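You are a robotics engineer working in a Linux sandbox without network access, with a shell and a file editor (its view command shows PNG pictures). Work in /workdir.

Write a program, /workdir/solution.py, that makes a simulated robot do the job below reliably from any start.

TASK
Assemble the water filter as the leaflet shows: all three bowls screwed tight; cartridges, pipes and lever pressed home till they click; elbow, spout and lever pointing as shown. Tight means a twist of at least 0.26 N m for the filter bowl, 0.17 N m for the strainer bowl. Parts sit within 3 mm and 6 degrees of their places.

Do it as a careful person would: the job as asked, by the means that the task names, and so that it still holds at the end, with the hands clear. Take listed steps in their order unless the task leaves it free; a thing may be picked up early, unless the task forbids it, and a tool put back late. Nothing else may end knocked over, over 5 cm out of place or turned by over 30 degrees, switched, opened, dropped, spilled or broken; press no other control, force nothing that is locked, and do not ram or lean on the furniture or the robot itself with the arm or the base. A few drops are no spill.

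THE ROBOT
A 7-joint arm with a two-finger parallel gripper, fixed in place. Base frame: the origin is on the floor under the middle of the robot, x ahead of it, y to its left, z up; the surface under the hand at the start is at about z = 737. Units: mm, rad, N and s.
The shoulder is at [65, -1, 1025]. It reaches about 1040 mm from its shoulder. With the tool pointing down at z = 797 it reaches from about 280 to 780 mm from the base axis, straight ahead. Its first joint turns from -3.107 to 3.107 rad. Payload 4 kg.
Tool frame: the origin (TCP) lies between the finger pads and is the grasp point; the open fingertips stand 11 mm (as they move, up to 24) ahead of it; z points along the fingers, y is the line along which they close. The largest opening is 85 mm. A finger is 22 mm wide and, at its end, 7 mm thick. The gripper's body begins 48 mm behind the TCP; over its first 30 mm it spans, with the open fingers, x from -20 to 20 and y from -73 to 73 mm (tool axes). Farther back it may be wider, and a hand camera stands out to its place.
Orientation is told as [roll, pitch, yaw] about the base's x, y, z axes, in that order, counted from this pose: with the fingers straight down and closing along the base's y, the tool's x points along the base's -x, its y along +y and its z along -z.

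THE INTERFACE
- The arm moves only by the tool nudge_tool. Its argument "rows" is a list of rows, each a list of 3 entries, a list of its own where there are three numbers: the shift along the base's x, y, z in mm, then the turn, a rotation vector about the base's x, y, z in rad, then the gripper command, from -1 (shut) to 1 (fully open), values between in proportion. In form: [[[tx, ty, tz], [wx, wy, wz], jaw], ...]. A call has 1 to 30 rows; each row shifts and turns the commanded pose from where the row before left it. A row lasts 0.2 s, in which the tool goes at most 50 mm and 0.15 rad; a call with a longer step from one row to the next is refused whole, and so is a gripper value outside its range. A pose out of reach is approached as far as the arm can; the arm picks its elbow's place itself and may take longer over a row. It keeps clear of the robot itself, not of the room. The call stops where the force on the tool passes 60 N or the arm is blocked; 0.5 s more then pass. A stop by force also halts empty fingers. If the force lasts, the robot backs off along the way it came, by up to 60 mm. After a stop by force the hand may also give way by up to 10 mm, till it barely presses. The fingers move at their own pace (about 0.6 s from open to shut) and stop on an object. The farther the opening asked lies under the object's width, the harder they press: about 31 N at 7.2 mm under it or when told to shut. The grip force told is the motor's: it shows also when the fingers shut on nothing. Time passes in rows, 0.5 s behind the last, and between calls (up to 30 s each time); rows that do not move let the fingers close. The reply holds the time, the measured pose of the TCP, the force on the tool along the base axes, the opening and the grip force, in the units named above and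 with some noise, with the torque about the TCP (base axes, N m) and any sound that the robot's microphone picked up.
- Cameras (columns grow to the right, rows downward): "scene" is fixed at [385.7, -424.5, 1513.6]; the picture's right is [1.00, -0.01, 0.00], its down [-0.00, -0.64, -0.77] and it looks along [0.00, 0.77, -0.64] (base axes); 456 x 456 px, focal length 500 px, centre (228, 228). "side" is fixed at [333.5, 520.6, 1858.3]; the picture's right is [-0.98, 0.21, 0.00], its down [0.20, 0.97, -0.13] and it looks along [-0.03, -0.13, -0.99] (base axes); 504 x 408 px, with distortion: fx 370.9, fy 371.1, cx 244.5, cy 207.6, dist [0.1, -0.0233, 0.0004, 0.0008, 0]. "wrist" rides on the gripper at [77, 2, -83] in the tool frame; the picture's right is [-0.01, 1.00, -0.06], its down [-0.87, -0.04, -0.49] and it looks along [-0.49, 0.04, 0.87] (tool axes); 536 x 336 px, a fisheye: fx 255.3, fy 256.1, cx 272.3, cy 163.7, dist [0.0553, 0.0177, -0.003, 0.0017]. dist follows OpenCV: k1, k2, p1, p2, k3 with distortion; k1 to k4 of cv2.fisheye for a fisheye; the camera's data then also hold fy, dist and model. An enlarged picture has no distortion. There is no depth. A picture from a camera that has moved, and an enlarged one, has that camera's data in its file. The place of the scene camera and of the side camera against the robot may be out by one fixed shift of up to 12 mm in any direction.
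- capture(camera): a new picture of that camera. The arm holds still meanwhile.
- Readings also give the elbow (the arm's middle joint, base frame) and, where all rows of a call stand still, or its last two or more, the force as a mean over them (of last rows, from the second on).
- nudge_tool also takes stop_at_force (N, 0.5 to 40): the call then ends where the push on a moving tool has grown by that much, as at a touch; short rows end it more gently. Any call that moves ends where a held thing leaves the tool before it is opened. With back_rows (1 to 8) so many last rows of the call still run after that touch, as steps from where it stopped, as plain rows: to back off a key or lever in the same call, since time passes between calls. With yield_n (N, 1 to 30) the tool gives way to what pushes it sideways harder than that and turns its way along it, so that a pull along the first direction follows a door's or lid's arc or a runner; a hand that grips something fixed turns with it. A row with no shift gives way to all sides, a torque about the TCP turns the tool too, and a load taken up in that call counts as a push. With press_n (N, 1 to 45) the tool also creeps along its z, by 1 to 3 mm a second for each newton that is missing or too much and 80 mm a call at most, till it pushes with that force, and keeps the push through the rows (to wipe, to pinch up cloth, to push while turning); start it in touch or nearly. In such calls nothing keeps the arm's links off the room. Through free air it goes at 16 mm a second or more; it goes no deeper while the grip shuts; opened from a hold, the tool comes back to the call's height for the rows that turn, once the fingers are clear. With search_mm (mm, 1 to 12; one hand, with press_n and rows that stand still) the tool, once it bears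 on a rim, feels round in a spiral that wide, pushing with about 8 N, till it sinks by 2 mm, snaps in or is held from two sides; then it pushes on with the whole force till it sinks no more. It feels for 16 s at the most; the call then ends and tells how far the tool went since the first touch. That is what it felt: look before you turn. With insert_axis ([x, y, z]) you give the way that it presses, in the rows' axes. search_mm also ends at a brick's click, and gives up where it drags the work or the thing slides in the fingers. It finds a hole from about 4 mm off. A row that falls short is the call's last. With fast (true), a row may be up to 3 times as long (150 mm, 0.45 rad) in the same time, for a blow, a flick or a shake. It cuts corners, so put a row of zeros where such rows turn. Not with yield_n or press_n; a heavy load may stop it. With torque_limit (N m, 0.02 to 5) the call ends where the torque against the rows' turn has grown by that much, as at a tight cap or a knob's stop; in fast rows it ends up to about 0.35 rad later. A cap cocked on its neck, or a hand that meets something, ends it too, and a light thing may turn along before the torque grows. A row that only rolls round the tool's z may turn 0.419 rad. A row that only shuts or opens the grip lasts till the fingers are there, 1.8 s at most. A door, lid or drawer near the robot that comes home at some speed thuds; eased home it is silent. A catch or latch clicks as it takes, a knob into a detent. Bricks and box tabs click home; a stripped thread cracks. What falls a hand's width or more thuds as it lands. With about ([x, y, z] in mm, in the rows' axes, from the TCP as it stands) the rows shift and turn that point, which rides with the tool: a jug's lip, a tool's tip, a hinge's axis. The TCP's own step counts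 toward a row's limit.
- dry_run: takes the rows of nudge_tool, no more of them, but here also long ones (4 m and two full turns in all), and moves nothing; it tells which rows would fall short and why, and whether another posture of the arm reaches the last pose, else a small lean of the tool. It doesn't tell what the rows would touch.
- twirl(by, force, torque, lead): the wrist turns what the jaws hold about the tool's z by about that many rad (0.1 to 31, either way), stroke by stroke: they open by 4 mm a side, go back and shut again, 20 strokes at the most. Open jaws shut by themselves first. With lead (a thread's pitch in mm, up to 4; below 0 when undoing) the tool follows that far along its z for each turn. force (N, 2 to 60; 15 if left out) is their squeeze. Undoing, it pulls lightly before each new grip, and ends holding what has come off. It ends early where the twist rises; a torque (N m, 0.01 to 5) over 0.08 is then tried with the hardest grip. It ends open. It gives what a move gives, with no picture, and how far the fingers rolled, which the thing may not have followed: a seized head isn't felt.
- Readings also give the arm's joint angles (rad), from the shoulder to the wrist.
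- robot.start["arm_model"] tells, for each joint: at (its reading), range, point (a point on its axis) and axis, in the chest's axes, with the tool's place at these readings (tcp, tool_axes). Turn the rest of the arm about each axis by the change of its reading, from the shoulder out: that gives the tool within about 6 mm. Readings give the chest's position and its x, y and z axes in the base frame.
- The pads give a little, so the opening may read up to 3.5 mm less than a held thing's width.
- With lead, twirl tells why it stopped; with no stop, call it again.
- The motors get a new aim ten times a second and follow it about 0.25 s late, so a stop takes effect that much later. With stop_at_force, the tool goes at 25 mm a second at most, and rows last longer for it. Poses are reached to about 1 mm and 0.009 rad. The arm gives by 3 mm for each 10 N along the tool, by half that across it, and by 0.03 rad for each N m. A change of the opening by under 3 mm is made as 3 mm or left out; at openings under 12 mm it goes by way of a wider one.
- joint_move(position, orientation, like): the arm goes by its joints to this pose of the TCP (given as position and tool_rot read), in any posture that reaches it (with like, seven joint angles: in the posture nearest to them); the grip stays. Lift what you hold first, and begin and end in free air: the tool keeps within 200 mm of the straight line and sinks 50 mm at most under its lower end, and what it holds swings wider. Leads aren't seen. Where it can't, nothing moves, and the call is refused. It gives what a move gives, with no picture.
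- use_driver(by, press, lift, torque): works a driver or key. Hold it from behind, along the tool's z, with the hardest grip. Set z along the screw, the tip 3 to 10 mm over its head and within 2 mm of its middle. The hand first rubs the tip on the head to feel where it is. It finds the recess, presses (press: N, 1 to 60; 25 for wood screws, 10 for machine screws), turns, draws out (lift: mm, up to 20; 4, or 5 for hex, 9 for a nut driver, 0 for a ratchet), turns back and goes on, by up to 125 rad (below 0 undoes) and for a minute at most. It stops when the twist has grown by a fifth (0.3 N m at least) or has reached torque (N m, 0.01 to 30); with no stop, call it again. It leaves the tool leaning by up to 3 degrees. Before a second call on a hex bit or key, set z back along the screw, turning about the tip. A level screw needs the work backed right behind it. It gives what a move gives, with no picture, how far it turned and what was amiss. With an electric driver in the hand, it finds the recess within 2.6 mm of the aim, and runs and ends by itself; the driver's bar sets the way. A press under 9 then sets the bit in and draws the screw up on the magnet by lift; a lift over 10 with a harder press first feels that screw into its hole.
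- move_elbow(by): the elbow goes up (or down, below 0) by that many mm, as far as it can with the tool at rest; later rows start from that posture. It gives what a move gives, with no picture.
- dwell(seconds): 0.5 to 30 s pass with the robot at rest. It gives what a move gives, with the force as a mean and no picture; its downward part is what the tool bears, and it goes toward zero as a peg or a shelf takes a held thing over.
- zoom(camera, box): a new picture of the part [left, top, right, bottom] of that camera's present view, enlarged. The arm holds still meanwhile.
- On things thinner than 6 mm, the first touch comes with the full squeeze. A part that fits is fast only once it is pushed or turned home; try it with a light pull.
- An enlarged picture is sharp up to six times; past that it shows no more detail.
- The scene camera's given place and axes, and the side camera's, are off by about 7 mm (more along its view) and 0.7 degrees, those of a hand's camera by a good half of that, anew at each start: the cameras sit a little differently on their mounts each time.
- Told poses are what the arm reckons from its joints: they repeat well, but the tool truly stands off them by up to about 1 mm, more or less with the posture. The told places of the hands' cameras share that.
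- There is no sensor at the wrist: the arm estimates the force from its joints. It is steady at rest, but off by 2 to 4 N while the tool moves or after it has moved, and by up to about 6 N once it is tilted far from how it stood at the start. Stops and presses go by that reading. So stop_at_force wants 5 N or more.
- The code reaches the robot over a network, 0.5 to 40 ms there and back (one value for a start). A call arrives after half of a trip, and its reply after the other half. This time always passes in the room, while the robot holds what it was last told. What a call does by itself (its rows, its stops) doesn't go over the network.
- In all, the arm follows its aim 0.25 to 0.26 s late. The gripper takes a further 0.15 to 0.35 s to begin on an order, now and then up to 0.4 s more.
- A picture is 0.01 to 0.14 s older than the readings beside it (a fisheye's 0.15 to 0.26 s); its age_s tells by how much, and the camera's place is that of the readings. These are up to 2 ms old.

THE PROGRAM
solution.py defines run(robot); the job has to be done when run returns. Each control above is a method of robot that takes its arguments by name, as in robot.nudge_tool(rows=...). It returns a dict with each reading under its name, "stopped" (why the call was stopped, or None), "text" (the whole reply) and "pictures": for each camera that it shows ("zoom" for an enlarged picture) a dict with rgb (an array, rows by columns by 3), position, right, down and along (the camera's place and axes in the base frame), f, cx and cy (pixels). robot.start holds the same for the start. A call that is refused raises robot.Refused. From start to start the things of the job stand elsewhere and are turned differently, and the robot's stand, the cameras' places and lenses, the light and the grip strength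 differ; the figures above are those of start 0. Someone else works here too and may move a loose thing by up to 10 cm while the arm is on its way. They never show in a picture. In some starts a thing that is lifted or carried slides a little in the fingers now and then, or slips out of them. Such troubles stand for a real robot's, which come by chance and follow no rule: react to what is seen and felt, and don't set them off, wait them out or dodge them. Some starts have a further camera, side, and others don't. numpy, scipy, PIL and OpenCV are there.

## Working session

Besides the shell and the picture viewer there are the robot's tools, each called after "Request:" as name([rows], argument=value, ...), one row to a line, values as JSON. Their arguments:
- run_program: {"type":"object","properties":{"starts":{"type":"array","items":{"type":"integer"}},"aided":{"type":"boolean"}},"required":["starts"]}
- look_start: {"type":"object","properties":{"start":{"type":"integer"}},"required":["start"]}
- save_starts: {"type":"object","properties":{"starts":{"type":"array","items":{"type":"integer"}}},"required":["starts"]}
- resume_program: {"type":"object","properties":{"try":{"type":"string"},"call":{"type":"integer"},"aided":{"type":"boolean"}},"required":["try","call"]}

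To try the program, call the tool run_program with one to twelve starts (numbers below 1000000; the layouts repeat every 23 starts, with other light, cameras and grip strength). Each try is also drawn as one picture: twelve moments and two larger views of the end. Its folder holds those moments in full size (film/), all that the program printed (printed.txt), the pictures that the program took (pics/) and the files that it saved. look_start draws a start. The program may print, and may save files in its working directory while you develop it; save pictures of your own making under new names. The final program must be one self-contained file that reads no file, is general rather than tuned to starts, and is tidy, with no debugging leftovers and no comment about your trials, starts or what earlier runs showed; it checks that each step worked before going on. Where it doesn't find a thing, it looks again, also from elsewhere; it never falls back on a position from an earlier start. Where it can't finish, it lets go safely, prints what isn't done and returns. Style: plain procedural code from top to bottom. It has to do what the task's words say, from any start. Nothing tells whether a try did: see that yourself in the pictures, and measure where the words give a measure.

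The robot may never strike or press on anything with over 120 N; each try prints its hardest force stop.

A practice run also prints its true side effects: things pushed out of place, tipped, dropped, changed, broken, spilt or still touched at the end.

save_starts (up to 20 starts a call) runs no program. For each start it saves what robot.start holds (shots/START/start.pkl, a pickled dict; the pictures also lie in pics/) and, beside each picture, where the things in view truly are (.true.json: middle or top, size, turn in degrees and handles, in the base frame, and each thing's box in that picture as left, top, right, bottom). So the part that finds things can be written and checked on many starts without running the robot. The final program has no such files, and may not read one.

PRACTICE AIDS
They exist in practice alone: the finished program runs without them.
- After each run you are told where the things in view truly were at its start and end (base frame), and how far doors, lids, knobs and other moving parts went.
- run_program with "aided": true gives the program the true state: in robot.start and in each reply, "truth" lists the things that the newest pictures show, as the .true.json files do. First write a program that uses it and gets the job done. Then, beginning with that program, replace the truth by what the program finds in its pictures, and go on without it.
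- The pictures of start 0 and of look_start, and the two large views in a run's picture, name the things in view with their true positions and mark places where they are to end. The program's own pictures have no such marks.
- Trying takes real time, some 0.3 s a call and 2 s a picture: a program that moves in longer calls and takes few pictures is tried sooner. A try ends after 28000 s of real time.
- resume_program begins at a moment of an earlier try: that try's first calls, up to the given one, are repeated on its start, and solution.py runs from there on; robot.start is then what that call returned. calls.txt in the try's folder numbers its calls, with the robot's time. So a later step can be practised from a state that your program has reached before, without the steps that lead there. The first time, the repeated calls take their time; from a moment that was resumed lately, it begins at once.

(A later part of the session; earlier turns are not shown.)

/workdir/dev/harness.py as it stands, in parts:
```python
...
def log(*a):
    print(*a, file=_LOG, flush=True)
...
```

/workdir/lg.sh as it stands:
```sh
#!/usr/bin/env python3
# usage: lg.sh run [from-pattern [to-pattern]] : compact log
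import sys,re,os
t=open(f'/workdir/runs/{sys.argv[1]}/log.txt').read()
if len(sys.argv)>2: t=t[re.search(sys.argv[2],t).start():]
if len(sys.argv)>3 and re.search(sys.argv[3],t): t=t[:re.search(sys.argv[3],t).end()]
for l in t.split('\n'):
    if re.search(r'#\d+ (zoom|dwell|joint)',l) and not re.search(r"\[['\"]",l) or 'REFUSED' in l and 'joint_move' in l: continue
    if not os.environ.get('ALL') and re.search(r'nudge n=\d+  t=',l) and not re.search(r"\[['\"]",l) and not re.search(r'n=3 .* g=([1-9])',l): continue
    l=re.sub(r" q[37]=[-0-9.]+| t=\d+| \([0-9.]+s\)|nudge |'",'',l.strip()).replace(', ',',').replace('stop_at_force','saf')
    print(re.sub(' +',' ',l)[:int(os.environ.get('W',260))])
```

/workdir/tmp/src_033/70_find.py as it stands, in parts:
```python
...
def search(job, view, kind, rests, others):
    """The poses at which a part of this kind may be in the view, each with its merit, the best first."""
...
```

Request:
run_program(starts=[71,72,73,74,75,76,77,78,79,80,81,82])

```text
start 71: the program ran to its end; ended at 1745 s after 802 calls; force stops 0; side effects: none; picture: runs/033_start71/film.png
truly, at the start (base frame, mm): filter manifold middle [453.0, 393.0, 771.0], turned -40.0 degrees; seal ring middle [129.0, 584.0, 759.0], turned -36.0 degrees; seal ring middle [203.0, 529.0, 759.0], turned -36.0 degrees; strainer gauze middle [458.0, 231.0, 766.0], turned 135.0 degrees; white cartridge middle [336.0, 348.0, 760.0], turned 115.0 degrees; black cartridge middle [262.0, 407.0, 760.0], turned 98.0 degrees; filter bowl middle [196.0, 667.0, 772.0], turned -125.0 degrees; filter bowl middle [314.0, 761.0, 772.0], turned -38.0 degrees; strainer bowl middle [659.0, 119.0, 763.0], turned 109.0 degrees; link pipe middle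 [712.0, 217.0, 780.0], turned 130.0 degrees; inlet elbow middle [761.0, 363.0, 750.0], turned -72.0 degrees; curved spout middle [793.0, 226.0, 828.0], turned -50.0 degrees; tap lever middle [688.0, 11.0, 754.0], turned -116.0 degrees
truly, at the end (base frame, mm): filter manifold middle [454.0, 394.0, 771.0], turned -40.0 degrees; seal ring middle [458.0, 419.0, 780.0], turned -29.0 degrees; seal ring middle [523.0, 365.0, 780.0], turned -34.0 degrees; strainer gauze middle [399.0, 468.0, 800.0], turned 35.0 degrees; white cartridge middle [459.0, 419.0, 827.0], turned 140.0 degrees; black cartridge middle [524.0, 365.0, 827.0], turned -55.0 degrees; filter bowl middle [459.0, 419.0, 838.0], turned -113.0 degrees; filter bowl middle [524.0, 365.0, 838.0], turned -130.0 degrees; strainer bowl middle [399.0, 468.0, 807.0], turned 96.0 degrees; link pipe middle [448.0, 340.0, 811.0], turned 140.0 degrees; inlet elbow middle [317.0, 459.0, 807.0], turned -40.0 degrees; curved spout middle [608.0, 312.0, 859.0], turned -40.0 degrees; tap lever middle [524.0, 274.0, 795.0], turned -39.0 degrees; leaflet middle [566.0, 529.0, 876.0], turned -40.0 degrees; pipe rack middle [769.0, 197.0, 755.0], turned -50.0 degrees
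The water filter is assembled.

start 72: the program ran to its end; ended at 1729 s after 840 calls; force stops 0; side effects: none; picture: runs/033_start72/film.png
truly, at the start (base frame, mm): filter manifold middle [492.0, 338.0, 774.0], turned -47.0 degrees; seal ring middle [194.0, 552.0, 765.0], turned -48.0 degrees; seal ring middle [259.0, 480.0, 765.0], turned -48.0 degrees; strainer gauze middle [473.0, 159.0, 770.0], turned 81.0 degrees; white cartridge middle [111.0, 635.0, 764.0], turned -8.0 degrees; black cartridge middle [325.0, 549.0, 764.0], turned -9.0 degrees; filter bowl middle [406.0, 635.0, 775.0], turned 36.0 degrees; filter bowl middle [231.0, 659.0, 775.0], turned -140.0 degrees; strainer bowl middle [380.0, 278.0, 766.0], turned -103.0 degrees; link pipe middle [716.0, 175.0, 784.0], turned 125.0 degrees; inlet elbow middle [653.0, 44.0, 754.0], turned 37.0 degrees; curved spout middle [793.0, 176.0, 829.0], turned -55.0 degrees; tap lever middle [679.0, -27.0, 758.0], turned 77.0 degrees; seal rest middle [226.0, 516.0, 756.0], turned -48.0 degrees
truly, at the end (base frame, mm): filter manifold middle [490.0, 335.0, 774.0], turned -48.0 degrees; seal ring middle [498.0, 358.0, 783.0], turned -51.0 degrees; seal ring middle [552.0, 298.0, 783.0], turned -51.0 degrees; strainer gauze middle [448.0, 414.0, 802.0], turned 139.0 degrees; white cartridge middle [498.0, 358.0, 828.0], turned 178.0 degrees; black cartridge middle [552.0, 298.0, 828.0], turned -62.0 degrees; filter bowl middle [552.0, 298.0, 838.0], turned -39.0 degrees; filter bowl middle [498.0, 358.0, 838.0], turned -143.0 degrees; strainer bowl middle [449.0, 414.0, 809.0], turned 96.0 degrees; link pipe middle [477.0, 285.0, 812.0], turned 131.0 degrees; inlet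 elbow middle [370.0, 416.0, 809.0], turned -50.0 degrees; curved spout middle [624.0, 235.0, 859.0], turned -48.0 degrees; tap lever middle [539.0, 212.0, 797.0], turned -48.0 degrees; pipe rack middle [768.0, 151.0, 759.0], turned -55.0 degrees; leaflet middle [614.0, 470.0, 883.0], turned -47.0 degrees
The water filter is assembled.

start 73: the program ran to its end; ended at 2841 s after 1189 calls; force stops 0; side effects: none; picture: runs/033_start73/film.png
truly, at the start (base frame, mm): filter manifold middle [478.0, 263.0, 760.0], turned -47.0 degrees; seal ring middle [150.0, 430.0, 751.0], turned -47.0 degrees; seal ring middle [217.0, 359.0, 751.0], turned -47.0 degrees; strainer gauze middle [502.0, 72.0, 756.0], turned -40.0 degrees; white cartridge middle [309.0, 278.0, 750.0], turned 52.0 degrees; black cartridge middle [433.0, 579.0, 750.0], turned -180.0 degrees; filter bowl middle [266.0, 500.0, 761.0], turned 78.0 degrees; filter bowl middle [343.0, 625.0, 761.0], turned 180.0 degrees; strainer bowl middle [882.0, 134.0, 752.0], turned -145.0 degrees; link pipe middle [710.0, 66.0, 769.0], turned 137.0 degrees; inlet elbow middle [825.0, 234.0, 741.0], turned -78.0 degrees; curved spout middle [783.0, 82.0, 812.0], turned -43.0 degrees; tap lever middle [546.0, 23.0, 745.0], turned -133.0 degrees; leaflet middle [606.0, 391.0, 870.0], turned -45.0 degrees; seal rest middle [184.0, 394.0, 742.0], turned -47.0 degrees
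truly, at the end (base frame, mm): filter manifold middle [478.0, 263.0, 760.0], turned -47.0 degrees; seal ring middle [486.0, 286.0, 768.0], turned -48.0 degrees; seal ring middle [538.0, 230.0, 768.0], turned -49.0 degrees; strainer gauze middle [437.0, 338.0, 787.0], turned 79.0 degrees; white cartridge middle [486.0, 286.0, 811.0], turned -61.0 degrees; black cartridge middle [539.0, 230.0, 811.0], turned -61.0 degrees; filter bowl middle [486.0, 286.0, 821.0], turned -8.0 degrees; filter bowl middle [539.0, 230.0, 821.0], turned 172.0 degrees; strainer bowl middle [437.0, 337.0, 793.0], turned -159.0 degrees; link pipe middle [467.0, 216.0, 796.0], turned 133.0 degrees; inlet elbow middle [362.0, 338.0, 793.0], turned -49.0 degrees; curved spout middle [782.0, 82.0, 812.0], turned -43.0 degrees; tap lever middle [527.0, 148.0, 783.0], turned -55.0 degrees; pipe rack middle [764.0, 54.0, 745.0], turned -43.0 degrees; leaflet middle [606.0, 391.0, 870.0], turned -45.0 degrees
Not done: tap lever, curved spout

start 74: the program ran to its end; ended at 1657 s after 820 calls; force stops 0; side effects: none; picture: runs/033_start74/film.png
truly, at the start (base frame, mm): filter manifold middle [490.0, 183.0, 773.0], turned -46.0 degrees; seal ring middle [206.0, 324.0, 762.0], turned -46.0 degrees; seal ring middle [265.0, 263.0, 762.0], turned -46.0 degrees; strainer gauze middle [569.0, -89.0, 769.0], turned 30.0 degrees; white cartridge middle [213.0, 467.0, 763.0], turned 168.0 degrees; black cartridge middle [332.0, 412.0, 763.0], turned -24.0 degrees; filter bowl middle [91.0, 457.0, 774.0], turned 126.0 degrees; filter bowl middle [369.0, 497.0, 774.0], turned -112.0 degrees; strainer bowl middle [436.0, 63.0, 765.0], turned -132.0 degrees; link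 pipe middle [712.0, -4.0, 783.0], turned 129.0 degrees; inlet elbow middle [678.0, -143.0, 753.0], turned 125.0 degrees; curved spout middle [792.0, 3.0, 830.0], turned -51.0 degrees; tap lever middle [744.0, -153.0, 757.0], turned -44.0 degrees
truly, at the end (base frame, mm): filter manifold middle [490.0, 184.0, 773.0], turned -46.0 degrees; seal ring middle [499.0, 207.0, 782.0], turned -46.0 degrees; seal ring middle [555.0, 148.0, 782.0], turned -47.0 degrees; strainer gauze middle [445.0, 264.0, 802.0], turned 97.0 degrees; white cartridge middle [498.0, 208.0, 828.0], turned 133.0 degrees; black cartridge middle [556.0, 148.0, 828.0], turned -105.0 degrees; filter bowl middle [498.0, 208.0, 839.0], turned 83.0 degrees; filter bowl middle [556.0, 148.0, 839.0], turned 171.0 degrees; strainer bowl middle [445.0, 263.0, 809.0], turned 123.0 degrees; link pipe middle [479.0, 132.0, 813.0], turned 134.0 degrees; inlet elbow middle [364.0, 263.0, 809.0], turned -46.0 degrees; curved spout middle [632.0, 86.0, 860.0], turned -46.0 degrees; tap lever middle [545.0, 59.0, 797.0], turned -47.0 degrees; pipe rack middle [767.0, -25.0, 758.0], turned -50.0 degrees; leaflet middle [616.0, 306.0, 881.0], turned -46.0 degrees
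The water filter is assembled.

start 75: the program ran to its end; ended at 5278 s after 2145 calls; force stops 0; side effects: none; picture: runs/033_start75/film.png
truly, at the start (base frame, mm): filter manifold middle [400.0, 381.0, 763.0], turned -42.0 degrees; seal ring middle [90.0, 534.0, 752.0], turned -40.0 degrees; seal ring middle [155.0, 480.0, 752.0], turned -40.0 degrees; strainer gauze middle [429.0, 228.0, 758.0], turned -143.0 degrees; white cartridge middle [194.0, 556.0, 752.0], turned 153.0 degrees; black cartridge middle [94.0, 702.0, 752.0], turned -97.0 degrees; filter bowl middle [290.0, 779.0, 764.0], turned -65.0 degrees; filter bowl middle [237.0, 637.0, 764.0], turned -71.0 degrees; strainer bowl middle [674.0, 83.0, 755.0], turned -175.0 degrees; link pipe middle [656.0, 233.0, 772.0], turned 132.0 degrees; inlet elbow middle [784.0, 120.0, 742.0], turned -13.0 degrees; curved spout middle [736.0, 244.0, 820.0], turned -48.0 degrees; tap lever middle [378.0, 244.0, 746.0], turned -70.0 degrees; leaflet middle [537.0, 510.0, 864.0], turned -42.0 degrees; seal rest middle [123.0, 507.0, 743.0], turned -40.0 degrees
truly, at the end (base frame, mm): filter manifold middle [401.0, 382.0, 763.0], turned -42.0 degrees; seal ring middle [408.0, 407.0, 771.0], turned -35.0 degrees; seal ring middle [470.0, 352.0, 771.0], turned -35.0 degrees; strainer gauze middle [349.0, 459.0, 792.0], turned -79.0 degrees; white cartridge middle [407.0, 407.0, 818.0], turned 153.0 degrees; black cartridge middle [470.0, 351.0, 818.0], turned -79.0 degrees; filter bowl middle [470.0, 351.0, 829.0], turned -44.0 degrees; filter bowl middle [407.0, 407.0, 829.0], turned -111.0 degrees; strainer bowl middle [349.0, 458.0, 798.0], turned 101.0 degrees; link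 pipe middle [394.0, 329.0, 802.0], turned 138.0 degrees; inlet elbow middle [784.0, 112.0, 742.0], turned -16.0 degrees; curved spout middle [736.0, 244.0, 820.0], turned -48.0 degrees; tap lever middle [378.0, 244.0, 746.0], turned -70.0 degrees; pipe rack middle [713.0, 215.0, 747.0], turned -48.0 degrees; glass knob middle [888.0, -122.0, 751.0], turned -67.0 degrees; leaflet middle [1099.0, -84.0, 864.0], turned -54.0 degrees
Not done: inlet elbow, tap lever, curved spout

start 76: the program ran to its end; ended at 1624 s after 781 calls; force stops 0; side effects: none; picture: runs/033_start76/film.png
truly, at the start (base frame, mm): filter manifold middle [314.0, 315.0, 775.0], turned -41.0 degrees; seal ring middle [-12.0, 481.0, 763.0], turned -46.0 degrees; seal ring middle [53.0, 415.0, 763.0], turned -46.0 degrees; strainer gauze middle [652.0, 263.0, 771.0], turned 45.0 degrees; white cartridge middle [-16.0, 647.0, 764.0], turned -152.0 degrees; black cartridge middle [140.0, 501.0, 764.0], turned -38.0 degrees; filter bowl middle [190.0, 687.0, 776.0], turned -76.0 degrees; filter bowl middle [54.0, 573.0, 776.0], turned -147.0 degrees; strainer bowl middle [261.0, 192.0, 767.0], turned 21.0 degrees; link pipe middle [485.0, 143.0, 785.0], turned 124.0 degrees; inlet elbow middle [420.0, 89.0, 754.0], turned -123.0 degrees; curved spout middle [567.0, 143.0, 834.0], turned -56.0 degrees; tap lever middle [478.0, 28.0, 758.0], turned -54.0 degrees; leaflet middle [420.0, 474.0, 880.0], turned -39.0 degrees; pipe rack middle [540.0, 117.0, 759.0], turned -56.0 degrees; seal rest middle [21.0, 448.0, 754.0], turned -46.0 degrees
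truly, at the end (base frame, mm): filter manifold middle [314.0, 315.0, 775.0], turned -41.0 degrees; seal ring middle [321.0, 341.0, 784.0], turned -58.0 degrees; seal ring middle [386.0, 284.0, 784.0], turned -56.0 degrees; strainer gauze middle [261.0, 393.0, 805.0], turned 34.0 degrees; white cartridge middle [320.0, 341.0, 832.0], turned 131.0 degrees; black cartridge middle [385.0, 284.0, 832.0], turned 150.0 degrees; filter bowl middle [385.0, 284.0, 844.0], turned -17.0 degrees; filter bowl middle [320.0, 341.0, 844.0], turned -146.0 degrees; strainer bowl middle [261.0, 393.0, 812.0], turned 103.0 degrees; link pipe middle [308.0, 261.0, 816.0], turned 139.0 degrees; inlet elbow middle [177.0, 385.0, 812.0], turned -41.0 degrees; curved spout middle [470.0, 227.0, 865.0], turned -41.0 degrees; tap lever middle [383.0, 192.0, 800.0], turned -41.0 degrees; pipe rack middle [540.0, 116.0, 759.0], turned -56.0 degrees; leaflet middle [420.0, 474.0, 880.0], turned -39.0 degrees
The water filter is assembled.

start 77: the program ran to its end; ended at 882 s after 471 calls; force stops 0; side effects: none; picture: runs/033_start77/film.png
truly, at the start (base frame, mm): filter manifold middle [466.0, 260.0, 773.0], turned -42.0 degrees; seal ring middle [148.0, 425.0, 760.0], turned -39.0 degrees; seal ring middle [223.0, 365.0, 760.0], turned -39.0 degrees; strainer gauze middle [457.0, 110.0, 769.0], turned -124.0 degrees; white cartridge middle [268.0, 458.0, 762.0], turned 160.0 degrees; black cartridge middle [208.0, 686.0, 762.0], turned 8.0 degrees; filter bowl middle [202.0, 541.0, 774.0], turned 45.0 degrees; filter bowl middle [323.0, 608.0, 774.0], turned 43.0 degrees; strainer bowl middle [845.0, 188.0, 765.0], turned -95.0 degrees; link pipe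 middle [655.0, 111.0, 784.0], turned 133.0 degrees; inlet elbow middle [764.0, 238.0, 752.0], turned -127.0 degrees; curved spout middle [738.0, 124.0, 833.0], turned -47.0 degrees; tap lever middle [628.0, 5.0, 756.0], turned 4.0 degrees; leaflet middle [572.0, 423.0, 876.0], turned -43.0 degrees; seal rest middle [186.0, 395.0, 752.0], turned -39.0 degrees; pipe rack middle [715.0, 94.0, 757.0], turned -47.0 degrees
truly, at the end (base frame, mm): filter manifold middle [466.0, 260.0, 773.0], turned -42.0 degrees; seal ring middle [473.0, 286.0, 783.0], turned 9.0 degrees; seal ring middle [473.0, 285.0, 787.0], turned 47.0 degrees; strainer gauze middle [457.0, 110.0, 769.0], turned -124.0 degrees; white cartridge middle [268.0, 458.0, 762.0], turned 160.0 degrees; black cartridge middle [208.0, 686.0, 762.0], turned 8.0 degrees; filter bowl middle [202.0, 541.0, 774.0], turned 45.0 degrees; filter bowl middle [323.0, 608.0, 774.0], turned 43.0 degrees; strainer bowl middle [845.0, 188.0, 765.0], turned -95.0 degrees; link pipe middle [655.0, 111.0, 784.0], turned 133.0 degrees; inlet elbow middle [764.0, 238.0, 752.0], turned -127.0 degrees; curved spout middle [738.0, 124.0, 833.0], turned -47.0 degrees; tap lever middle [628.0, 5.0, 756.0], turned 4.0 degrees; leaflet middle [572.0, 423.0, 876.0], turned -43.0 degrees; pipe rack middle [715.0, 94.0, 757.0], turned -47.0 degrees; seal rest middle [186.0, 395.0, 752.0], turned -39.0 degrees
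Not done: seal ring, seal ring, white cartridge, black cartridge, filter bowl, filter bowl, strainer gauze, strainer bowl, link pipe, inlet elbow, tap lever, curved spout

start 78: the program ran to its end; ended at 1740 s after 810 calls; force stops 0; side effects: none; picture: runs/033_start78/film.png
truly, at the start (base frame, mm): filter manifold middle [481.0, 197.0, 767.0], turned -39.0 degrees; seal ring middle [220.0, 421.0, 756.0], turned -50.0 degrees; seal ring middle [277.0, 353.0, 756.0], turned -50.0 degrees; strainer gauze middle [450.0, 99.0, 762.0], turned -68.0 degrees; white cartridge middle [165.0, 506.0, 757.0], turned -132.0 degrees; black cartridge middle [324.0, 671.0, 757.0], turned 164.0 degrees; filter bowl middle [303.0, 538.0, 768.0], turned -26.0 degrees; filter bowl middle [382.0, 403.0, 768.0], turned 31.0 degrees; strainer bowl middle [616.0, -34.0, 759.0], turned -121.0 degrees; link pipe middle [705.0, -10.0, 776.0], turned 140.0 degrees; inlet elbow middle [834.0, 107.0, 747.0], turned -123.0 degrees; curved spout middle [780.0, 12.0, 822.0], turned -40.0 degrees; tap lever middle [682.0, -139.0, 751.0], turned 23.0 degrees; yellow tray middle [699.0, -462.0, 756.0], turned -55.0 degrees
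truly, at the end (base frame, mm): filter manifold middle [481.0, 198.0, 767.0], turned -39.0 degrees; seal ring middle [486.0, 223.0, 775.0], turned -44.0 degrees; seal ring middle [549.0, 172.0, 775.0], turned -59.0 degrees; strainer gauze middle [428.0, 269.0, 795.0], turned 84.0 degrees; white cartridge middle [486.0, 222.0, 821.0], turned 126.0 degrees; black cartridge middle [549.0, 171.0, 821.0], turned -84.0 degrees; filter bowl middle [549.0, 171.0, 831.0], turned -92.0 degrees; filter bowl middle [486.0, 222.0, 831.0], turned 147.0 degrees; strainer bowl middle [428.0, 269.0, 801.0], turned 60.0 degrees; link pipe middle [477.0, 147.0, 805.0], turned 141.0 degrees; inlet elbow middle [349.0, 259.0, 801.0], turned -39.0 degrees; curved spout middle [631.0, 121.0, 852.0], turned -38.0 degrees; tap lever middle [550.0, 84.0, 790.0], turned -39.0 degrees; pipe rack middle [762.0, -19.0, 751.0], turned -40.0 degrees; leaflet middle [657.0, 316.0, 868.0], turned -50.0 degrees
The water filter is assembled.

start 79: the program ran to its end; ended at 1914 s after 862 calls; force stops 0; side effects: none; picture: runs/033_start79/film.png
truly, at the start (base frame, mm): filter manifold middle [406.0, 265.0, 762.0], turned -43.0 degrees; seal ring middle [85.0, 498.0, 752.0], turned -52.0 degrees; seal ring middle [144.0, 422.0, 752.0], turned -52.0 degrees; strainer gauze middle [426.0, 114.0, 757.0], turned 62.0 degrees; white cartridge middle [353.0, 168.0, 752.0], turned -52.0 degrees; black cartridge middle [153.0, 562.0, 752.0], turned 48.0 degrees; filter bowl middle [326.0, 620.0, 763.0], turned -62.0 degrees; filter bowl middle [230.0, 529.0, 763.0], turned -41.0 degrees; strainer bowl middle [529.0, 11.0, 754.0], turned -150.0 degrees; link pipe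 middle [643.0, 64.0, 771.0], turned 142.0 degrees; inlet elbow middle [766.0, 185.0, 742.0], turned 160.0 degrees; curved spout middle [716.0, 88.0, 816.0], turned -38.0 degrees; tap lever middle [687.0, -63.0, 746.0], turned -49.0 degrees; yellow tray middle [678.0, -344.0, 751.0], turned -40.0 degrees; pipe rack middle [700.0, 57.0, 747.0], turned -38.0 degrees
truly, at the end (base frame, mm): filter manifold middle [406.0, 265.0, 762.0], turned -43.0 degrees; seal ring middle [471.0, 234.0, 770.0], turned -51.0 degrees; seal ring middle [412.0, 288.0, 770.0], turned -51.0 degrees; strainer gauze middle [358.0, 339.0, 790.0], turned -161.0 degrees; white cartridge middle [412.0, 288.0, 815.0], turned 123.0 degrees; black cartridge middle [471.0, 234.0, 815.0], turned -57.0 degrees; filter bowl middle [471.0, 234.0, 825.0], turned -156.0 degrees; filter bowl middle [412.0, 288.0, 825.0], turned 54.0 degrees; strainer bowl middle [358.0, 338.0, 796.0], turned 123.0 degrees; link pipe middle [398.0, 214.0, 800.0], turned 137.0 degrees; inlet elbow middle [280.0, 333.0, 796.0], turned -43.0 degrees; curved spout middle [548.0, 179.0, 846.0], turned -42.0 degrees; tap lever middle [466.0, 148.0, 784.0], turned -43.0 degrees; pipe rack middle [699.0, 57.0, 747.0], turned -38.0 degrees; leaflet middle [527.0, 394.0, 873.0], turned -43.0 degrees
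The water filter is assembled.

start 80: the program ran to its end; ended at 1705 s after 782 calls; force stops 0; side effects: none; picture: runs/033_start80/film.png
truly, at the start (base frame, mm): filter manifold middle [513.0, 240.0, 760.0], turned -46.0 degrees; seal ring middle [218.0, 409.0, 748.0], turned -22.0 degrees; seal ring middle [306.0, 374.0, 748.0], turned -22.0 degrees; strainer gauze middle [664.0, 66.0, 755.0], turned -180.0 degrees; white cartridge middle [304.0, 497.0, 749.0], turned 148.0 degrees; black cartridge middle [434.0, 142.0, 749.0], turned 100.0 degrees; filter bowl middle [441.0, 550.0, 761.0], turned -140.0 degrees; filter bowl middle [334.0, 634.0, 761.0], turned 52.0 degrees; strainer bowl middle [694.0, -90.0, 752.0], turned -38.0 degrees; link pipe middle [743.0, 52.0, 770.0], turned 121.0 degrees; inlet elbow middle [625.0, -30.0, 739.0], turned -63.0 degrees; curved spout middle [824.0, 48.0, 818.0], turned -59.0 degrees; tap lever middle [876.0, 145.0, 743.0], turned 134.0 degrees; leaflet middle [639.0, 363.0, 868.0], turned -46.0 degrees; seal rest middle [262.0, 391.0, 739.0], turned -22.0 degrees
truly, at the end (base frame, mm): filter manifold middle [513.0, 241.0, 760.0], turned -45.0 degrees; seal ring middle [520.0, 266.0, 769.0], turned -21.0 degrees; seal ring middle [581.0, 204.0, 769.0], turned -24.0 degrees; strainer gauze middle [466.0, 322.0, 790.0], turned -121.0 degrees; white cartridge middle [521.0, 266.0, 816.0], turned 135.0 degrees; black cartridge middle [581.0, 205.0, 816.0], turned -112.0 degrees; filter bowl middle [581.0, 205.0, 827.0], turned -62.0 degrees; filter bowl middle [521.0, 266.0, 827.0], turned -123.0 degrees; strainer bowl middle [466.0, 321.0, 796.0], turned -165.0 degrees;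 link pipe middle [502.0, 188.0, 800.0], turned 135.0 degrees; inlet elbow middle [383.0, 320.0, 796.0], turned -46.0 degrees; curved spout middle [660.0, 143.0, 849.0], turned -45.0 degrees; tap lever middle [572.0, 113.0, 784.0], turned -42.0 degrees; pipe rack middle [796.0, 23.0, 744.0], turned -59.0 degrees; leaflet middle [639.0, 363.0, 868.0], turned -46.0 degrees
The water filter is assembled.

start 81: the program ran to its end; ended at 1607 s after 750 calls; force stops 0; side effects: none; picture: runs/033_start81/film.png
truly, at the start (base frame, mm): filter manifold middle [498.0, 262.0, 773.0], turned -53.0 degrees; seal ring middle [259.0, 474.0, 765.0], turned -76.0 degrees; seal ring middle [280.0, 389.0, 765.0], turned -76.0 degrees; strainer gauze middle [604.0, 85.0, 768.0], turned 137.0 degrees; white cartridge middle [296.0, 285.0, 763.0], turned -16.0 degrees; black cartridge middle [411.0, 184.0, 763.0], turned -33.0 degrees; filter bowl middle [373.0, 515.0, 773.0], turned 141.0 degrees; filter bowl middle [393.0, 668.0, 773.0], turned -69.0 degrees; strainer bowl middle [677.0, -35.0, 765.0], turned -132.0 degrees; link pipe middle [703.0, 37.0, 781.0], turned 132.0 degrees; inlet elbow middle [538.0, 31.0, 754.0], turned -21.0 degrees; curved spout middle [776.0, 47.0, 825.0], turned -48.0 degrees; tap lever middle [654.0, -119.0, 757.0], turned 62.0 degrees; leaflet middle [646.0, 360.0, 871.0], turned -52.0 degrees; pipe rack middle [755.0, 21.0, 758.0], turned -48.0 degrees
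truly, at the end (base frame, mm): filter manifold middle [496.0, 264.0, 773.0], turned -54.0 degrees; seal ring middle [507.0, 285.0, 780.0], turned -69.0 degrees; seal ring middle [551.0, 223.0, 780.0], turned -70.0 degrees; strainer gauze middle [466.0, 342.0, 799.0], turned 82.0 degrees; white cartridge middle [506.0, 285.0, 823.0], turned -53.0 degrees; black cartridge middle [551.0, 223.0, 823.0], turned -69.0 degrees; filter bowl middle [506.0, 285.0, 834.0], turned -30.0 degrees; filter bowl middle [551.0, 223.0, 834.0], turned -61.0 degrees; strainer bowl middle [465.0, 343.0, 805.0], turned -116.0 degrees; link pipe middle [479.0, 219.0, 809.0], turned 126.0 degrees; inlet elbow middle [391.0, 353.0, 805.0], turned -54.0 degrees; curved spout middle [613.0, 156.0, 853.0], turned -55.0 degrees; tap lever middle [530.0, 143.0, 794.0], turned -55.0 degrees; leaflet middle [646.0, 360.0, 871.0], turned -52.0 degrees; pipe rack middle [755.0, 19.0, 758.0], turned -48.0 degrees
The water filter is assembled.

start 82: the program ran to its end; ended at 1819 s after 835 calls; force stops 0; side effects: none; picture: runs/033_start82/film.png
truly, at the start (base frame, mm): filter manifold middle [580.0, 220.0, 772.0], turned -52.0 degrees; seal ring middle [247.0, 443.0, 762.0], turned -45.0 degrees; seal ring middle [316.0, 375.0, 762.0], turned -45.0 degrees; strainer gauze middle [664.0, -44.0, 768.0], turned 165.0 degrees; white cartridge middle [376.0, 301.0, 762.0], turned 35.0 degrees; black cartridge middle [431.0, 204.0, 762.0], turned -125.0 degrees; filter bowl middle [483.0, 544.0, 773.0], turned 127.0 degrees; filter bowl middle [332.0, 543.0, 773.0], turned 143.0 degrees; strainer bowl middle [908.0, -93.0, 765.0], turned 114.0 degrees; link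 pipe middle [723.0, 6.0, 781.0], turned 132.0 degrees; inlet elbow middle [890.0, 77.0, 753.0], turned 145.0 degrees; curved spout middle [797.0, 16.0, 825.0], turned -48.0 degrees; tap lever middle [752.0, -152.0, 757.0], turned -138.0 degrees; pipe rack middle [776.0, -10.0, 757.0], turned -48.0 degrees
truly, at the end (base frame, mm): filter manifold middle [580.0, 220.0, 772.0], turned -52.0 degrees; seal ring middle [589.0, 242.0, 780.0], turned -51.0 degrees; seal ring middle [637.0, 181.0, 780.0], turned -52.0 degrees; strainer gauze middle [545.0, 298.0, 799.0], turned 157.0 degrees; white cartridge middle [589.0, 242.0, 824.0], turned -69.0 degrees; black cartridge middle [638.0, 180.0, 824.0], turned -82.0 degrees; filter bowl middle [638.0, 180.0, 834.0], turned 130.0 degrees; filter bowl middle [589.0, 242.0, 834.0], turned 10.0 degrees; strainer bowl middle [545.0, 298.0, 805.0], turned -84.0 degrees; link pipe middle [565.0, 173.0, 809.0], turned 128.0 degrees; inlet elbow middle [469.0, 305.0, 805.0], turned -52.0 degrees; curved spout middle [703.0, 115.0, 854.0], turned -53.0 degrees; tap lever middle [620.0, 98.0, 794.0], turned -52.0 degrees; pipe rack middle [775.0, -10.0, 757.0], turned -48.0 degrees; leaflet middle [714.0, 348.0, 877.0], turned -49.0 degrees
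The water filter is assembled.
```

```bash
cd /workdir; W=170 ./lg.sh 033_start77 'checkpoint 0' 'STEP 0' 2>/dev/null | cut -c1-170 | head -120
```

```text
checkpoint 0 54 real 837
fit fit_near v[63,66] q=0.88 d=[-0.2 -0.6 0.3] rot=[0.0,-0.01,0.0]
> plan_moves seal ring 1 [(0.3,tilt 0 w 61,True)] @66
fit reach_for v[70] q=0.92 d=[-0.6 0.8 -0. ] rot=[0.0,0.0,0.0]
#71 n=6 {saf: 9} p=[148.5,425.0,776.4] F=[1.2,0.4,-0.2] M=[-0.21,0.25,0.05] w=85.1 g=0.0 
#73 n=6 {saf: 12} p=[148.4,424.3,837.1] F=[0.4,-0.4,-1.2] M=[-0.05,0.0,0.0] w=59.2 g=0.2 
fit see_in_hand v[75,76] q=0.84 d=[-0.2 0.2 -0.8] rot=[0.01,0.0,0.0]
fit see_in_hand v[75,76] q=0.84 d=[-0.2 0.2 -0.9] rot=[0.01,0.0,0.0]
fit see_in_hand v[82,83] q=0.85 d=[-0. -0. -0.7] rot=[0.01,-0.0,0.0]
fit see_in_hand v[82,83] q=0.85 d=[ 0.1 -0.1 -0.9] rot=[0.0,-0.0,0.0]
fit place_manifold v[84,85] q=0.80 d=[-0.2 -0.3 -0. ] rot=[0.0,-0.0,0.0]
#86 n=2 {saf: 9} p=[473.7,285.4,825.2] F=[1.0,-0.6,0.2] M=[0.1,0.12,0.03] w=59.2 g=0.5 
#87 n=1 {saf: 9} p=[473.3,285.9,820.0] F=[0.4,0.2,1.2] M=[-0.1,0.06,0.1] w=59.2 g=0.1 
#89 n=6 {saf: 7} p=[473.4,285.8,806.7] F=[1.2,-0.3,-1.0] M=[-0.06,0.33,0.08] w=59.2 g=0.0 
> put_on_seat True foot [-0.3 -0.1 39.1] @89
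fit place_manifold v[99] q=0.82 d=[-0.2 0.1 0. ] rot=[0.0,0.0,0.0]
fit examine v[94,97,98] q=0.87 d=[0.3 0.4 4.2] rot=[-0.02,0.35,1.55]
fit examine v[94,97,98] q=0.46 d=[0.3 1. 0.1] rot=[0.0,0.0,0.0]
> examine seal ring 1 True off [-0. -0.1] foot 43.2 tilt 17.9 yaw 89.9 @99
#102 n=3 {saf: 9} p=[473.2,286.4,830.8] F=[0.3,0.5,-0.3] M=[-0.12,0.13,0.09] w=51.1 g=0.1 
#103 n=24 {saf: 14} p=[471.1,285.0,816.9] F=[-2.1,-2.4,4.8] M=[-0.07,0.05,-0.05] w=52.0 g=4.4 ["stopped in row 22: the force on the tool changed by as much as was asked; 
> push_from_above seal ring 1 False @105
fit place_manifold v[113] q=0.77 d=[ 0.9 -0. 0. ] rot=[0.0,0.0,-0.0]
fit examine v[108,111,112] q=0.45 d=[-0.5 0. 1.5] rot=[-0.2,-0.1,2.7]
fit examine v[108,111,112] q=0.42 d=[1. 0.5 0.1] rot=[0.0,-0.0,0.0]
> examine seal ring 1 False off [-0. -0.1] foot 43.2 tilt 17.9 yaw 89.9 @113
fit place_manifold v[121] q=0.77 d=[ 0.2 -0.2 0. ] rot=[0.0,0.0,0.0]
fit examine v[116,119,120] q=0.46 d=[-0. -0.2 -0.6] rot=[-0.19,-0.2,3.13]
fit examine v[116,119,120] q=0.41 d=[0.8 0.7 0.1] rot=[0.0,-0.0,0.0]
> examine seal ring 1 False off [-0. -0.1] foot 43.2 tilt 17.9 yaw 89.9 @121
fit fit_near v[127,130] q=0.86 d=[ 0.5 -0.2 0.4] rot=[0.01,0.0,-0.0]
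> plan_moves seal ring 2 [(0.2,tilt 12 w 61,True)] @130
fit reach_for v[134] q=0.93 d=[-1.5 0.4 -0. ] rot=[-0.0,-0.0,-0.0]
#135 n=5 {saf: 9} p=[220.8,367.1,776.8] F=[1.3,0.6,-0.1] M=[-0.24,0.08,-0.05] w=83.2 g=0.2 
#137 n=6 {saf: 12} p=[220.3,367.1,837.8] F=[0.0,-0.7,-1.9] M=[-0.08,-0.01,0.06] w=59.2 g=0.4 
fit see_in_hand v[139,140] q=0.86 d=[-0.5 -0.3 -0.7] rot=[-0.0,-0.0,0.0]
fit see_in_hand v[139,140] q=0.86 d=[-0.3 -0.4 -1. ] rot=[-0.0,-0.01,0.0]
fit see_in_hand v[145,146] q=0.81 d=[-0. 0.1 -0.5] rot=[0.0,-0.0,0.0]
fit see_in_hand v[145,146] q=0.81 d=[ 0.1 -0.1 -0.8] rot=[0.0,-0.0,0.0]
fit place_manifold v[147,148] q=0.79 d=[-1.2 0.4 0. ] rot=[-0.0,-0.0,-0.0]
#149 n=2 {saf: 9} p=[471.7,288.7,825.3] F=[0.5,-0.7,0.5] M=[0.02,0.09,-0.06] w=59.2 g=0.2 
#150 n=1 {saf: 9} p=[471.1,288.8,819.6] F=[0.6,0.0,0.2] M=[-0.07,0.13,-0.08] w=59.2 g=1.0 
#152 n=6 {saf: 7} p=[471.0,288.4,807.1] F=[1.0,-1.1,2.0] M=[-0.12,0.06,-0.05] w=59.2 g=0.3 
> put_on_seat True foot [-0.1 -0.1 40.1] @152
fit place_manifold v[162] q=0.80 d=[-0.1 -0.5 0. ] rot=[0.0,0.0,0.0]
fit examine v[157,160,161] q=0.72 d=[ 1.3 2.1 14.2] rot=[-0.44,-0.05,-1.5]
fit examine v[157,160,161] q=0.33 d=[-1.2 -0.1 -0. ] rot=[-0.0,0.0,-0.0]
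> examine seal ring 2 True off [-0.4 1.5] foot 53.4 tilt 23.0 yaw 92.6 @162
#165 n=4 {saf: 9} p=[472.9,285.8,829.9] F=[0.9,-0.2,-0.1] M=[-0.07,0.05,0.06] w=51.1 g=0.0 
#166 n=23 {saf: 14} p=[473.0,286.1,809.0] F=[-0.5,1.2,4.1] M=[-0.08,-0.13,0.05] w=51.1 g=0.8 
> push_from_above seal ring 2 False @168
fit place_manifold v[176] q=0.77 d=[ 0.3 -0.2 0. ] rot=[-0.0,0.0,-0.0]
fit examine v[171,174,175] q=0.44 d=[-0.6 -0.2 -4. ] rot=[-0.17,-0.1,2.36]
fit examine v[171,174,175] q=0.37 d=[0.6 0.6 0.1] rot=[0.0,-0.0,-0.0]
> examine seal ring 2 False off [-0.4 1.5] foot 53.4 tilt 23.0 yaw 92.6 @176
fit place_manifold v[184] q=0.76 d=[-0. 0.2 -0. ] rot=[0.0,0.0,-0.0]
fit examine v[179,182,183] q=0.44 d=[-0.6 -0.3 -4.1] rot=[-0.18,-0.11,2.37]
fit examine v[179,182,183] q=0.38 d=[0.6 0.6 0. ] rot=[0.0,-0.0,0.0]
> examine seal ring 2 False off [-0.4 1.5] foot 53.4 tilt 23.0 yaw 92.6 @184
fit fit_near v[193,196,199] q=0.45 d=[-0.2 -0. 0.1] rot=[-0.01,0.01,0.0]
fit fit_any_way v[193,196,199] q=0.64 d=[0.5 0.2 0.3] rot=[0.01,0.09,-0.04]
fit fit_any_way v[193,196,199] q=0.63 d=[0.5 0.1 0.3] rot=[-0.03,0.07,-0.02]
fit fit_any_way v[193,196,199] q=0.64 d=[0.5 0.2 1.5] rot=[-0.06,0.02,0.01]
fit fit_any_way v[193,196,199] q=0.65 d=[0.5 0.1 1.3] rot=[-0.02,0.0,0.01]
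fit fit_any_way v[193,196,199] q=0.65 d=[-0.6 0.1 2.8] rot=[-0.07,0.03,0.01]
fit fit_any_way v[193,196,199] q=0.64 d=[0.5 0.2 1.8] rot=[-0.03,0.03,-0.0]
fit fit_near v[193,196,199] q=0.65 d=[-0.1 0.1 0.1] rot=[-0.0,0.0,0.01]
fit fit_near v[193,196,199] q=0.65 d=[-0.1 0.1 0.1] rot=[-0.0,-0.0,0.01]
> plan_moves seal ring 1 [(0.9,tilt 24 w 61,True)] @199
fit reach_for v[203] q=0.59 d=[-0. 0.3 0. ] rot=[0.0,0.0,-0.0]
#204 n=5 {saf: 9} p=[481.7,297.0,811.4] F=[-0.9,-0.1,0.0] M=[-0.14,-0.22,0.02] w=83.2 g=0.2 
#205 n=3 p=[482.1,297.1,811.7] F=[1.12,-0.18,-0.25] M=[-0.12,-0.15,0.06] w=59.6 g=1.7 
#208 n=6 {saf: 12} p=[484.8,296.1,872.6] F=[0.9,-0.4,-0.9] M=[-0.03,0.1,-0.07] w=58.9 g=0.5 
fit see_in_hand v[210,211] q=0.74 d=[-0.4 -0.6 0.2] rot=[0.0,-0.0,-0.0]
fit see_in_hand v[210,211] q=0.88 d=[-3.3 -6.1 8.8] rot=[-0.0,-0.0,0.0]
> hover None @211
> put_on_seat False foot [ 2.8 6.2 109.1] @211
> hover None @211
> hover None @211
fit see_in_hand v[216,217] q=0.90 d=[ 0.1 0.3 -0.3] rot=[-0.0,-0.0,0.0]
fit see_in_hand v[216,217] q=0.90 d=[ 0.1 0.3 -0.3] rot=[-0.0,-0.0,0.0]
#218 n=2 {saf: 8} p=[675.8,-55.2,773.4] F=[0.7,0.4,-1.7] M=[-0.12,0.07,0.07] w=58.9 g=0.0 
#219 n=5 {saf: 7} p=[676.0,-55.1,767.7] F=[0.2,-0.3,0.0] M=[-0.03,-0.05,0.1] w=58.9 g=0.2 
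> lay_down None @221
fit fit_near v[227,230,233] q=0.45 d=[-2.6 -1.7 -1.3] rot=[0.03,-0.02,0.21]
fit fit_near v[227,230,233] q=0.45 d=[-2.6 -1.8 -1.2] rot=[0.03,-0.02,0.16]
fit fit_any_way v[227,230,233] q=0.84 d=[-0.7 -0.3 1. ] rot=[0.0,0.05,0.0]
fit fit_any_way v[227,230,233] q=0.84 d=[-0.7 -0.3 1. ] rot=[-0.05,0.09,0.0]
fit fit_any_way v[227,230,233] q=0.84 d=[ 0.4 -0.3 0.4] rot=[0.01,-0.02,-0.0]
fit fit_any_way v[227,230,233] q=0.84 d=[-0.7 -0.3 1. ] rot=[0.01,-0.07,-0.0]
fit fit_any_way v[227,230,233] q=0.84 d=[-0.7 -0.3 1. ] rot=[-0.07,0.08,0.0]
fit fit_any_way v[227,230,233] q=0.84 d=[ 0.4 -0.3 0.4] rot=[-0.01,0.02,-0.0]
fit fit_near v[227,230,233] q=0.84 d=[-0. -0. 0.] rot=[-0.0,0.0,-0.01]
> plan_moves seal ring 1 [(0.1,tilt 0 w 61,True)] @233
fit reach_for v[237] q=0.87 d=[ 0.8 -0.5 0. ] rot=[0.0,-0.0,0.0]
#238 n=6 {saf: 9} p=[670.6,-62.1,767.1] F=[0.2,-1.4,-0.2] M=[-0.04,-0.15,0.16] w=72.7 g=0.0 
#240 n=7 {saf: 12} p=[670.3,-61.7,827.7] F=[1.1,-0.3,-1.0] M=[-0.15,-0.1,-0.12] w=58.9 g=0.6 
fit see_in_hand v[242,243] q=0.85 d=[ 0.3 -0.1 0.5] rot=[-0.0,0.0,0.0]
fit see_in_hand v[242,243] q=0.85 d=[ 0.2 -0.1 0.7] rot=[-0.01,0.01,0.0]
fit see_in_hand v[250,251] q=0.82 d=[ 0.2 -0.2 -0.5] rot=[-0.0,0.0,0.0]
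fit see_in_hand v[250,251] q=0.82 d=[ 0.2 -0.1 -0.7] rot=[-0.0,0.0,0.0]
fit place_manifold v[252,253] q=0.78 d=[0.6 0.4 0. ] rot=[-0.0,-0.0,-0.0]
#254 n=2 {saf: 9} p=[472.4,288.4,823.5] F=[-0.1,-0.7,0.1] M=[-0.17,0.03,0.14] w=58.9 g=0.2 
#255 n=1 {saf: 9} p=[472.8,288.6,818.4] F=[0.8,1.0,1.3] M=[-0.3,-0.02,0.03] w=58.9 g=0.2 
#257 n=7 {saf: 7} p=[473.6,288.4,804.0] F=[1.3,-1.4,1.9] M=[0.01,-0.01,-0.01] w=58.9 g=1.2 
> put_on_seat True foot [ 0.8 0.5 38.7] @257
fit place_manifold v[267] q=0.77 d=[0.2 0. 0. ] rot=[0.0,0.0,0.0]
fit examine v[262,265,266] q=0.51 d=[-0.5 2. 6. ] rot=[-0.38,0.0,-0.72]
fit examine v[262,265,266] q=0.37 d=[-0.3 0.8 0.1] rot=[0.0,-0.0,0.0]
> examine seal ring 1 False off [0.8 0.5] foot 38.7 tilt 0.3 yaw 149.7 @267
fit place_manifold v[275] q=0.79 d=[0.1 0.2 0. ] rot=[0.0,0.0,-0.0]
fit examine v[270,273,274] q=0.53 d=[-0.4 2.2 9.2] rot=[-0.37,-0.04,-0.39]
fit examine v[270,273,274] q=0.37 d=[-0.4 0.7 0.1] rot=[0.0,-0.0,0.0]
> examine seal ring 1 False off [0.8 0.5] foot 38.7 tilt 0.3 yaw 149.7 @275
fit fit_near v[284,287,290] q=0.46 d=[-0. -0. 0.1] rot=[-0.02,0.0,0.0]
fit fit_any_way v[284,287,290] q=0.88 d=[-0.1 0.3 0.8] rot=[0.0,-0.01,0.0]
fit fit_any_way v[284,287,290] q=0.88 d=[-0.1 0. -0.6] rot=[-0.05,-0.01,-0.0]
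fit fit_any_way v[284,287,290] q=0.87 d=[-0.1 0.3 0.8] rot=[-0.05,-0.02,0.01]
fit fit_any_way v[284,287,290] q=0.87 d=[-0.1 0.3 0.8] rot=[0.01,-0.02,0.01]
fit fit_any_way v[284,287,290] q=0.87 d=[-0.1 0.3 0.8] rot=[-0.04,0.01,-0.01]
```

```bash
cd /workdir; for s in 71 72 73 74 75 76 77 78 79 80 81 82; do echo -n "$s: "; grep checkpoint runs/033_start$s/log.txt | awk '{printf "%s ", $NF}'; stat -c '%y' runs/033_start$s/film.png runs/033_start$s/solution.py | cut -c12-19 | tr '\n' ' '; echo; done; echo; for s in 58 59 64 70; do echo -n "$s: "; grep checkpoint runs/027_start$s/log.txt | awk '{printf "%s ", $NF}'; echo; done; nproc; uptime
```

```text
71: 847 931 1007 1121 1238 1524 1823 1887 2251 2438 2901 3085 00:00:00 22:30:16 
72: 861 944 1036 1151 1347 1692 2202 2279 2753 2911 3419 3659 00:00:00 22:30:32 
73: 872 971 1131 1245 1383 1766 2181 2252 2795 3151 4221 00:00:00 22:30:16 
74: 835 912 999 1101 1247 1561 1879 1948 2367 2575 3074 3261 00:00:00 22:30:53 
75: 862 930 1020 1148 1383 1703 2112 2191 2695 2837 00:00:00 22:30:55 
76: 862 946 1040 1151 1360 1656 1989 2061 2541 2658 3100 3258 00:00:00 22:30:14 
77: 837 00:00:00 22:30:33 
78: 842 941 1031 1123 1323 1615 1944 2065 2436 2628 3221 3397 00:00:00 22:30:15 
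79: 863 949 1050 1227 1389 1811 2343 2424 2994 3313 3905 4013 00:00:00 22:30:54 
80: 865 955 1047 1155 1318 1657 2022 2101 2587 2704 3152 3659 00:00:00 22:30:35 
81: 859 948 1047 1170 1322 1674 2039 2110 2499 2743 3237 3452 00:00:00 22:30:35 
82: 862 960 1061 1179 1313 1739 2146 2207 2821 3197 3701 3803 00:00:00 22:30:57 

58: 855 951 1047 1192 1346 1717 2185 2318 2801 3238 3806 3935 
59: 868 960 1048 1183 1329 1634 2050 2127 2696 2971 3777 3892 
64: 848 945 1028 1149 1325 1739 
70: 841 916 1008 1156 1315 1633 2122 2243 2667 2805 3661 3997 
2
 05:22:42 up  7:24,  0 users,  load average: 0.00, 0.02, 0.00
```

```bash
cd /workdir; python - <<'P'
import re
for s in (73,75,77):
    t=0; big=[]
    for l in open(f'runs/033_start{s}/log.txt'):
        m=re.search(r'\((\d+\.\d)s\)$',l.strip())
        if m:
            t+=float(m.group(1))
            if float(m.group(1))>60: big.append(l[:40]+m.group(1))
    print(s,t,len(big),big[:5])
P
ls -la --time-style=full-iso runs/033_start75 | tail -3; tail -5 runs/033_start75/log.txt | cut -c1-200; tail -3 runs/033_start75/calls.txt
```

```text
73 2890.9000000000046 0 []
75 3154.100000000033 0 []
77 533.0999999999992 0 []
-rw-r--r--   1 agent agent  425147 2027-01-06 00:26:26.337577148 +0000 v2132.pkl
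-rw-r--r--   1 agent agent  409414 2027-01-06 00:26:28.850659055 +0000 v2135.pkl
-rw-r--r--   1 agent agent  367308 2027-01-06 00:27:38.293295795 +0000 v2139.pkl
   #2143 nudge n=5  t=5270 p=[771.2, 103.9, 823.1] F=[0.3, 0.1, -0.6] M=[-0.06, -0.02, -0.13] w=23.6 g=0.0 q3=-0.02 q7=2.64  (0.5s)
> grasp inlet elbow False @2143
STEP 9 inlet elbow False manifold moved 0.0 mm 0.0 deg
   #2144 nudge n=7 {'stop_at_force': 12} t=5276 p=[768.6, 102.5, 944.7] F=[-0.1, 0.5, -0.3] M=[-0.12, -0.07, -0.1] w=23.6 g=0.1 q3=0.00 q7=2.69 ['out of reach, approached as far as the arm can: row 6 
   #2145 nudge n=3  t=5278 p=[768.5, 102.7, 945.0] F=[0.02, 0.54, -0.07] M=[-0.1, -0.08, -0.08] w=85.2 g=0.0 q3=0.00 q7=2.69  (0.6s)
2143 5270.5 s nudge_tool
2144 5276.2 s nudge_tool
2145 5277.9 s nudge_tool
```

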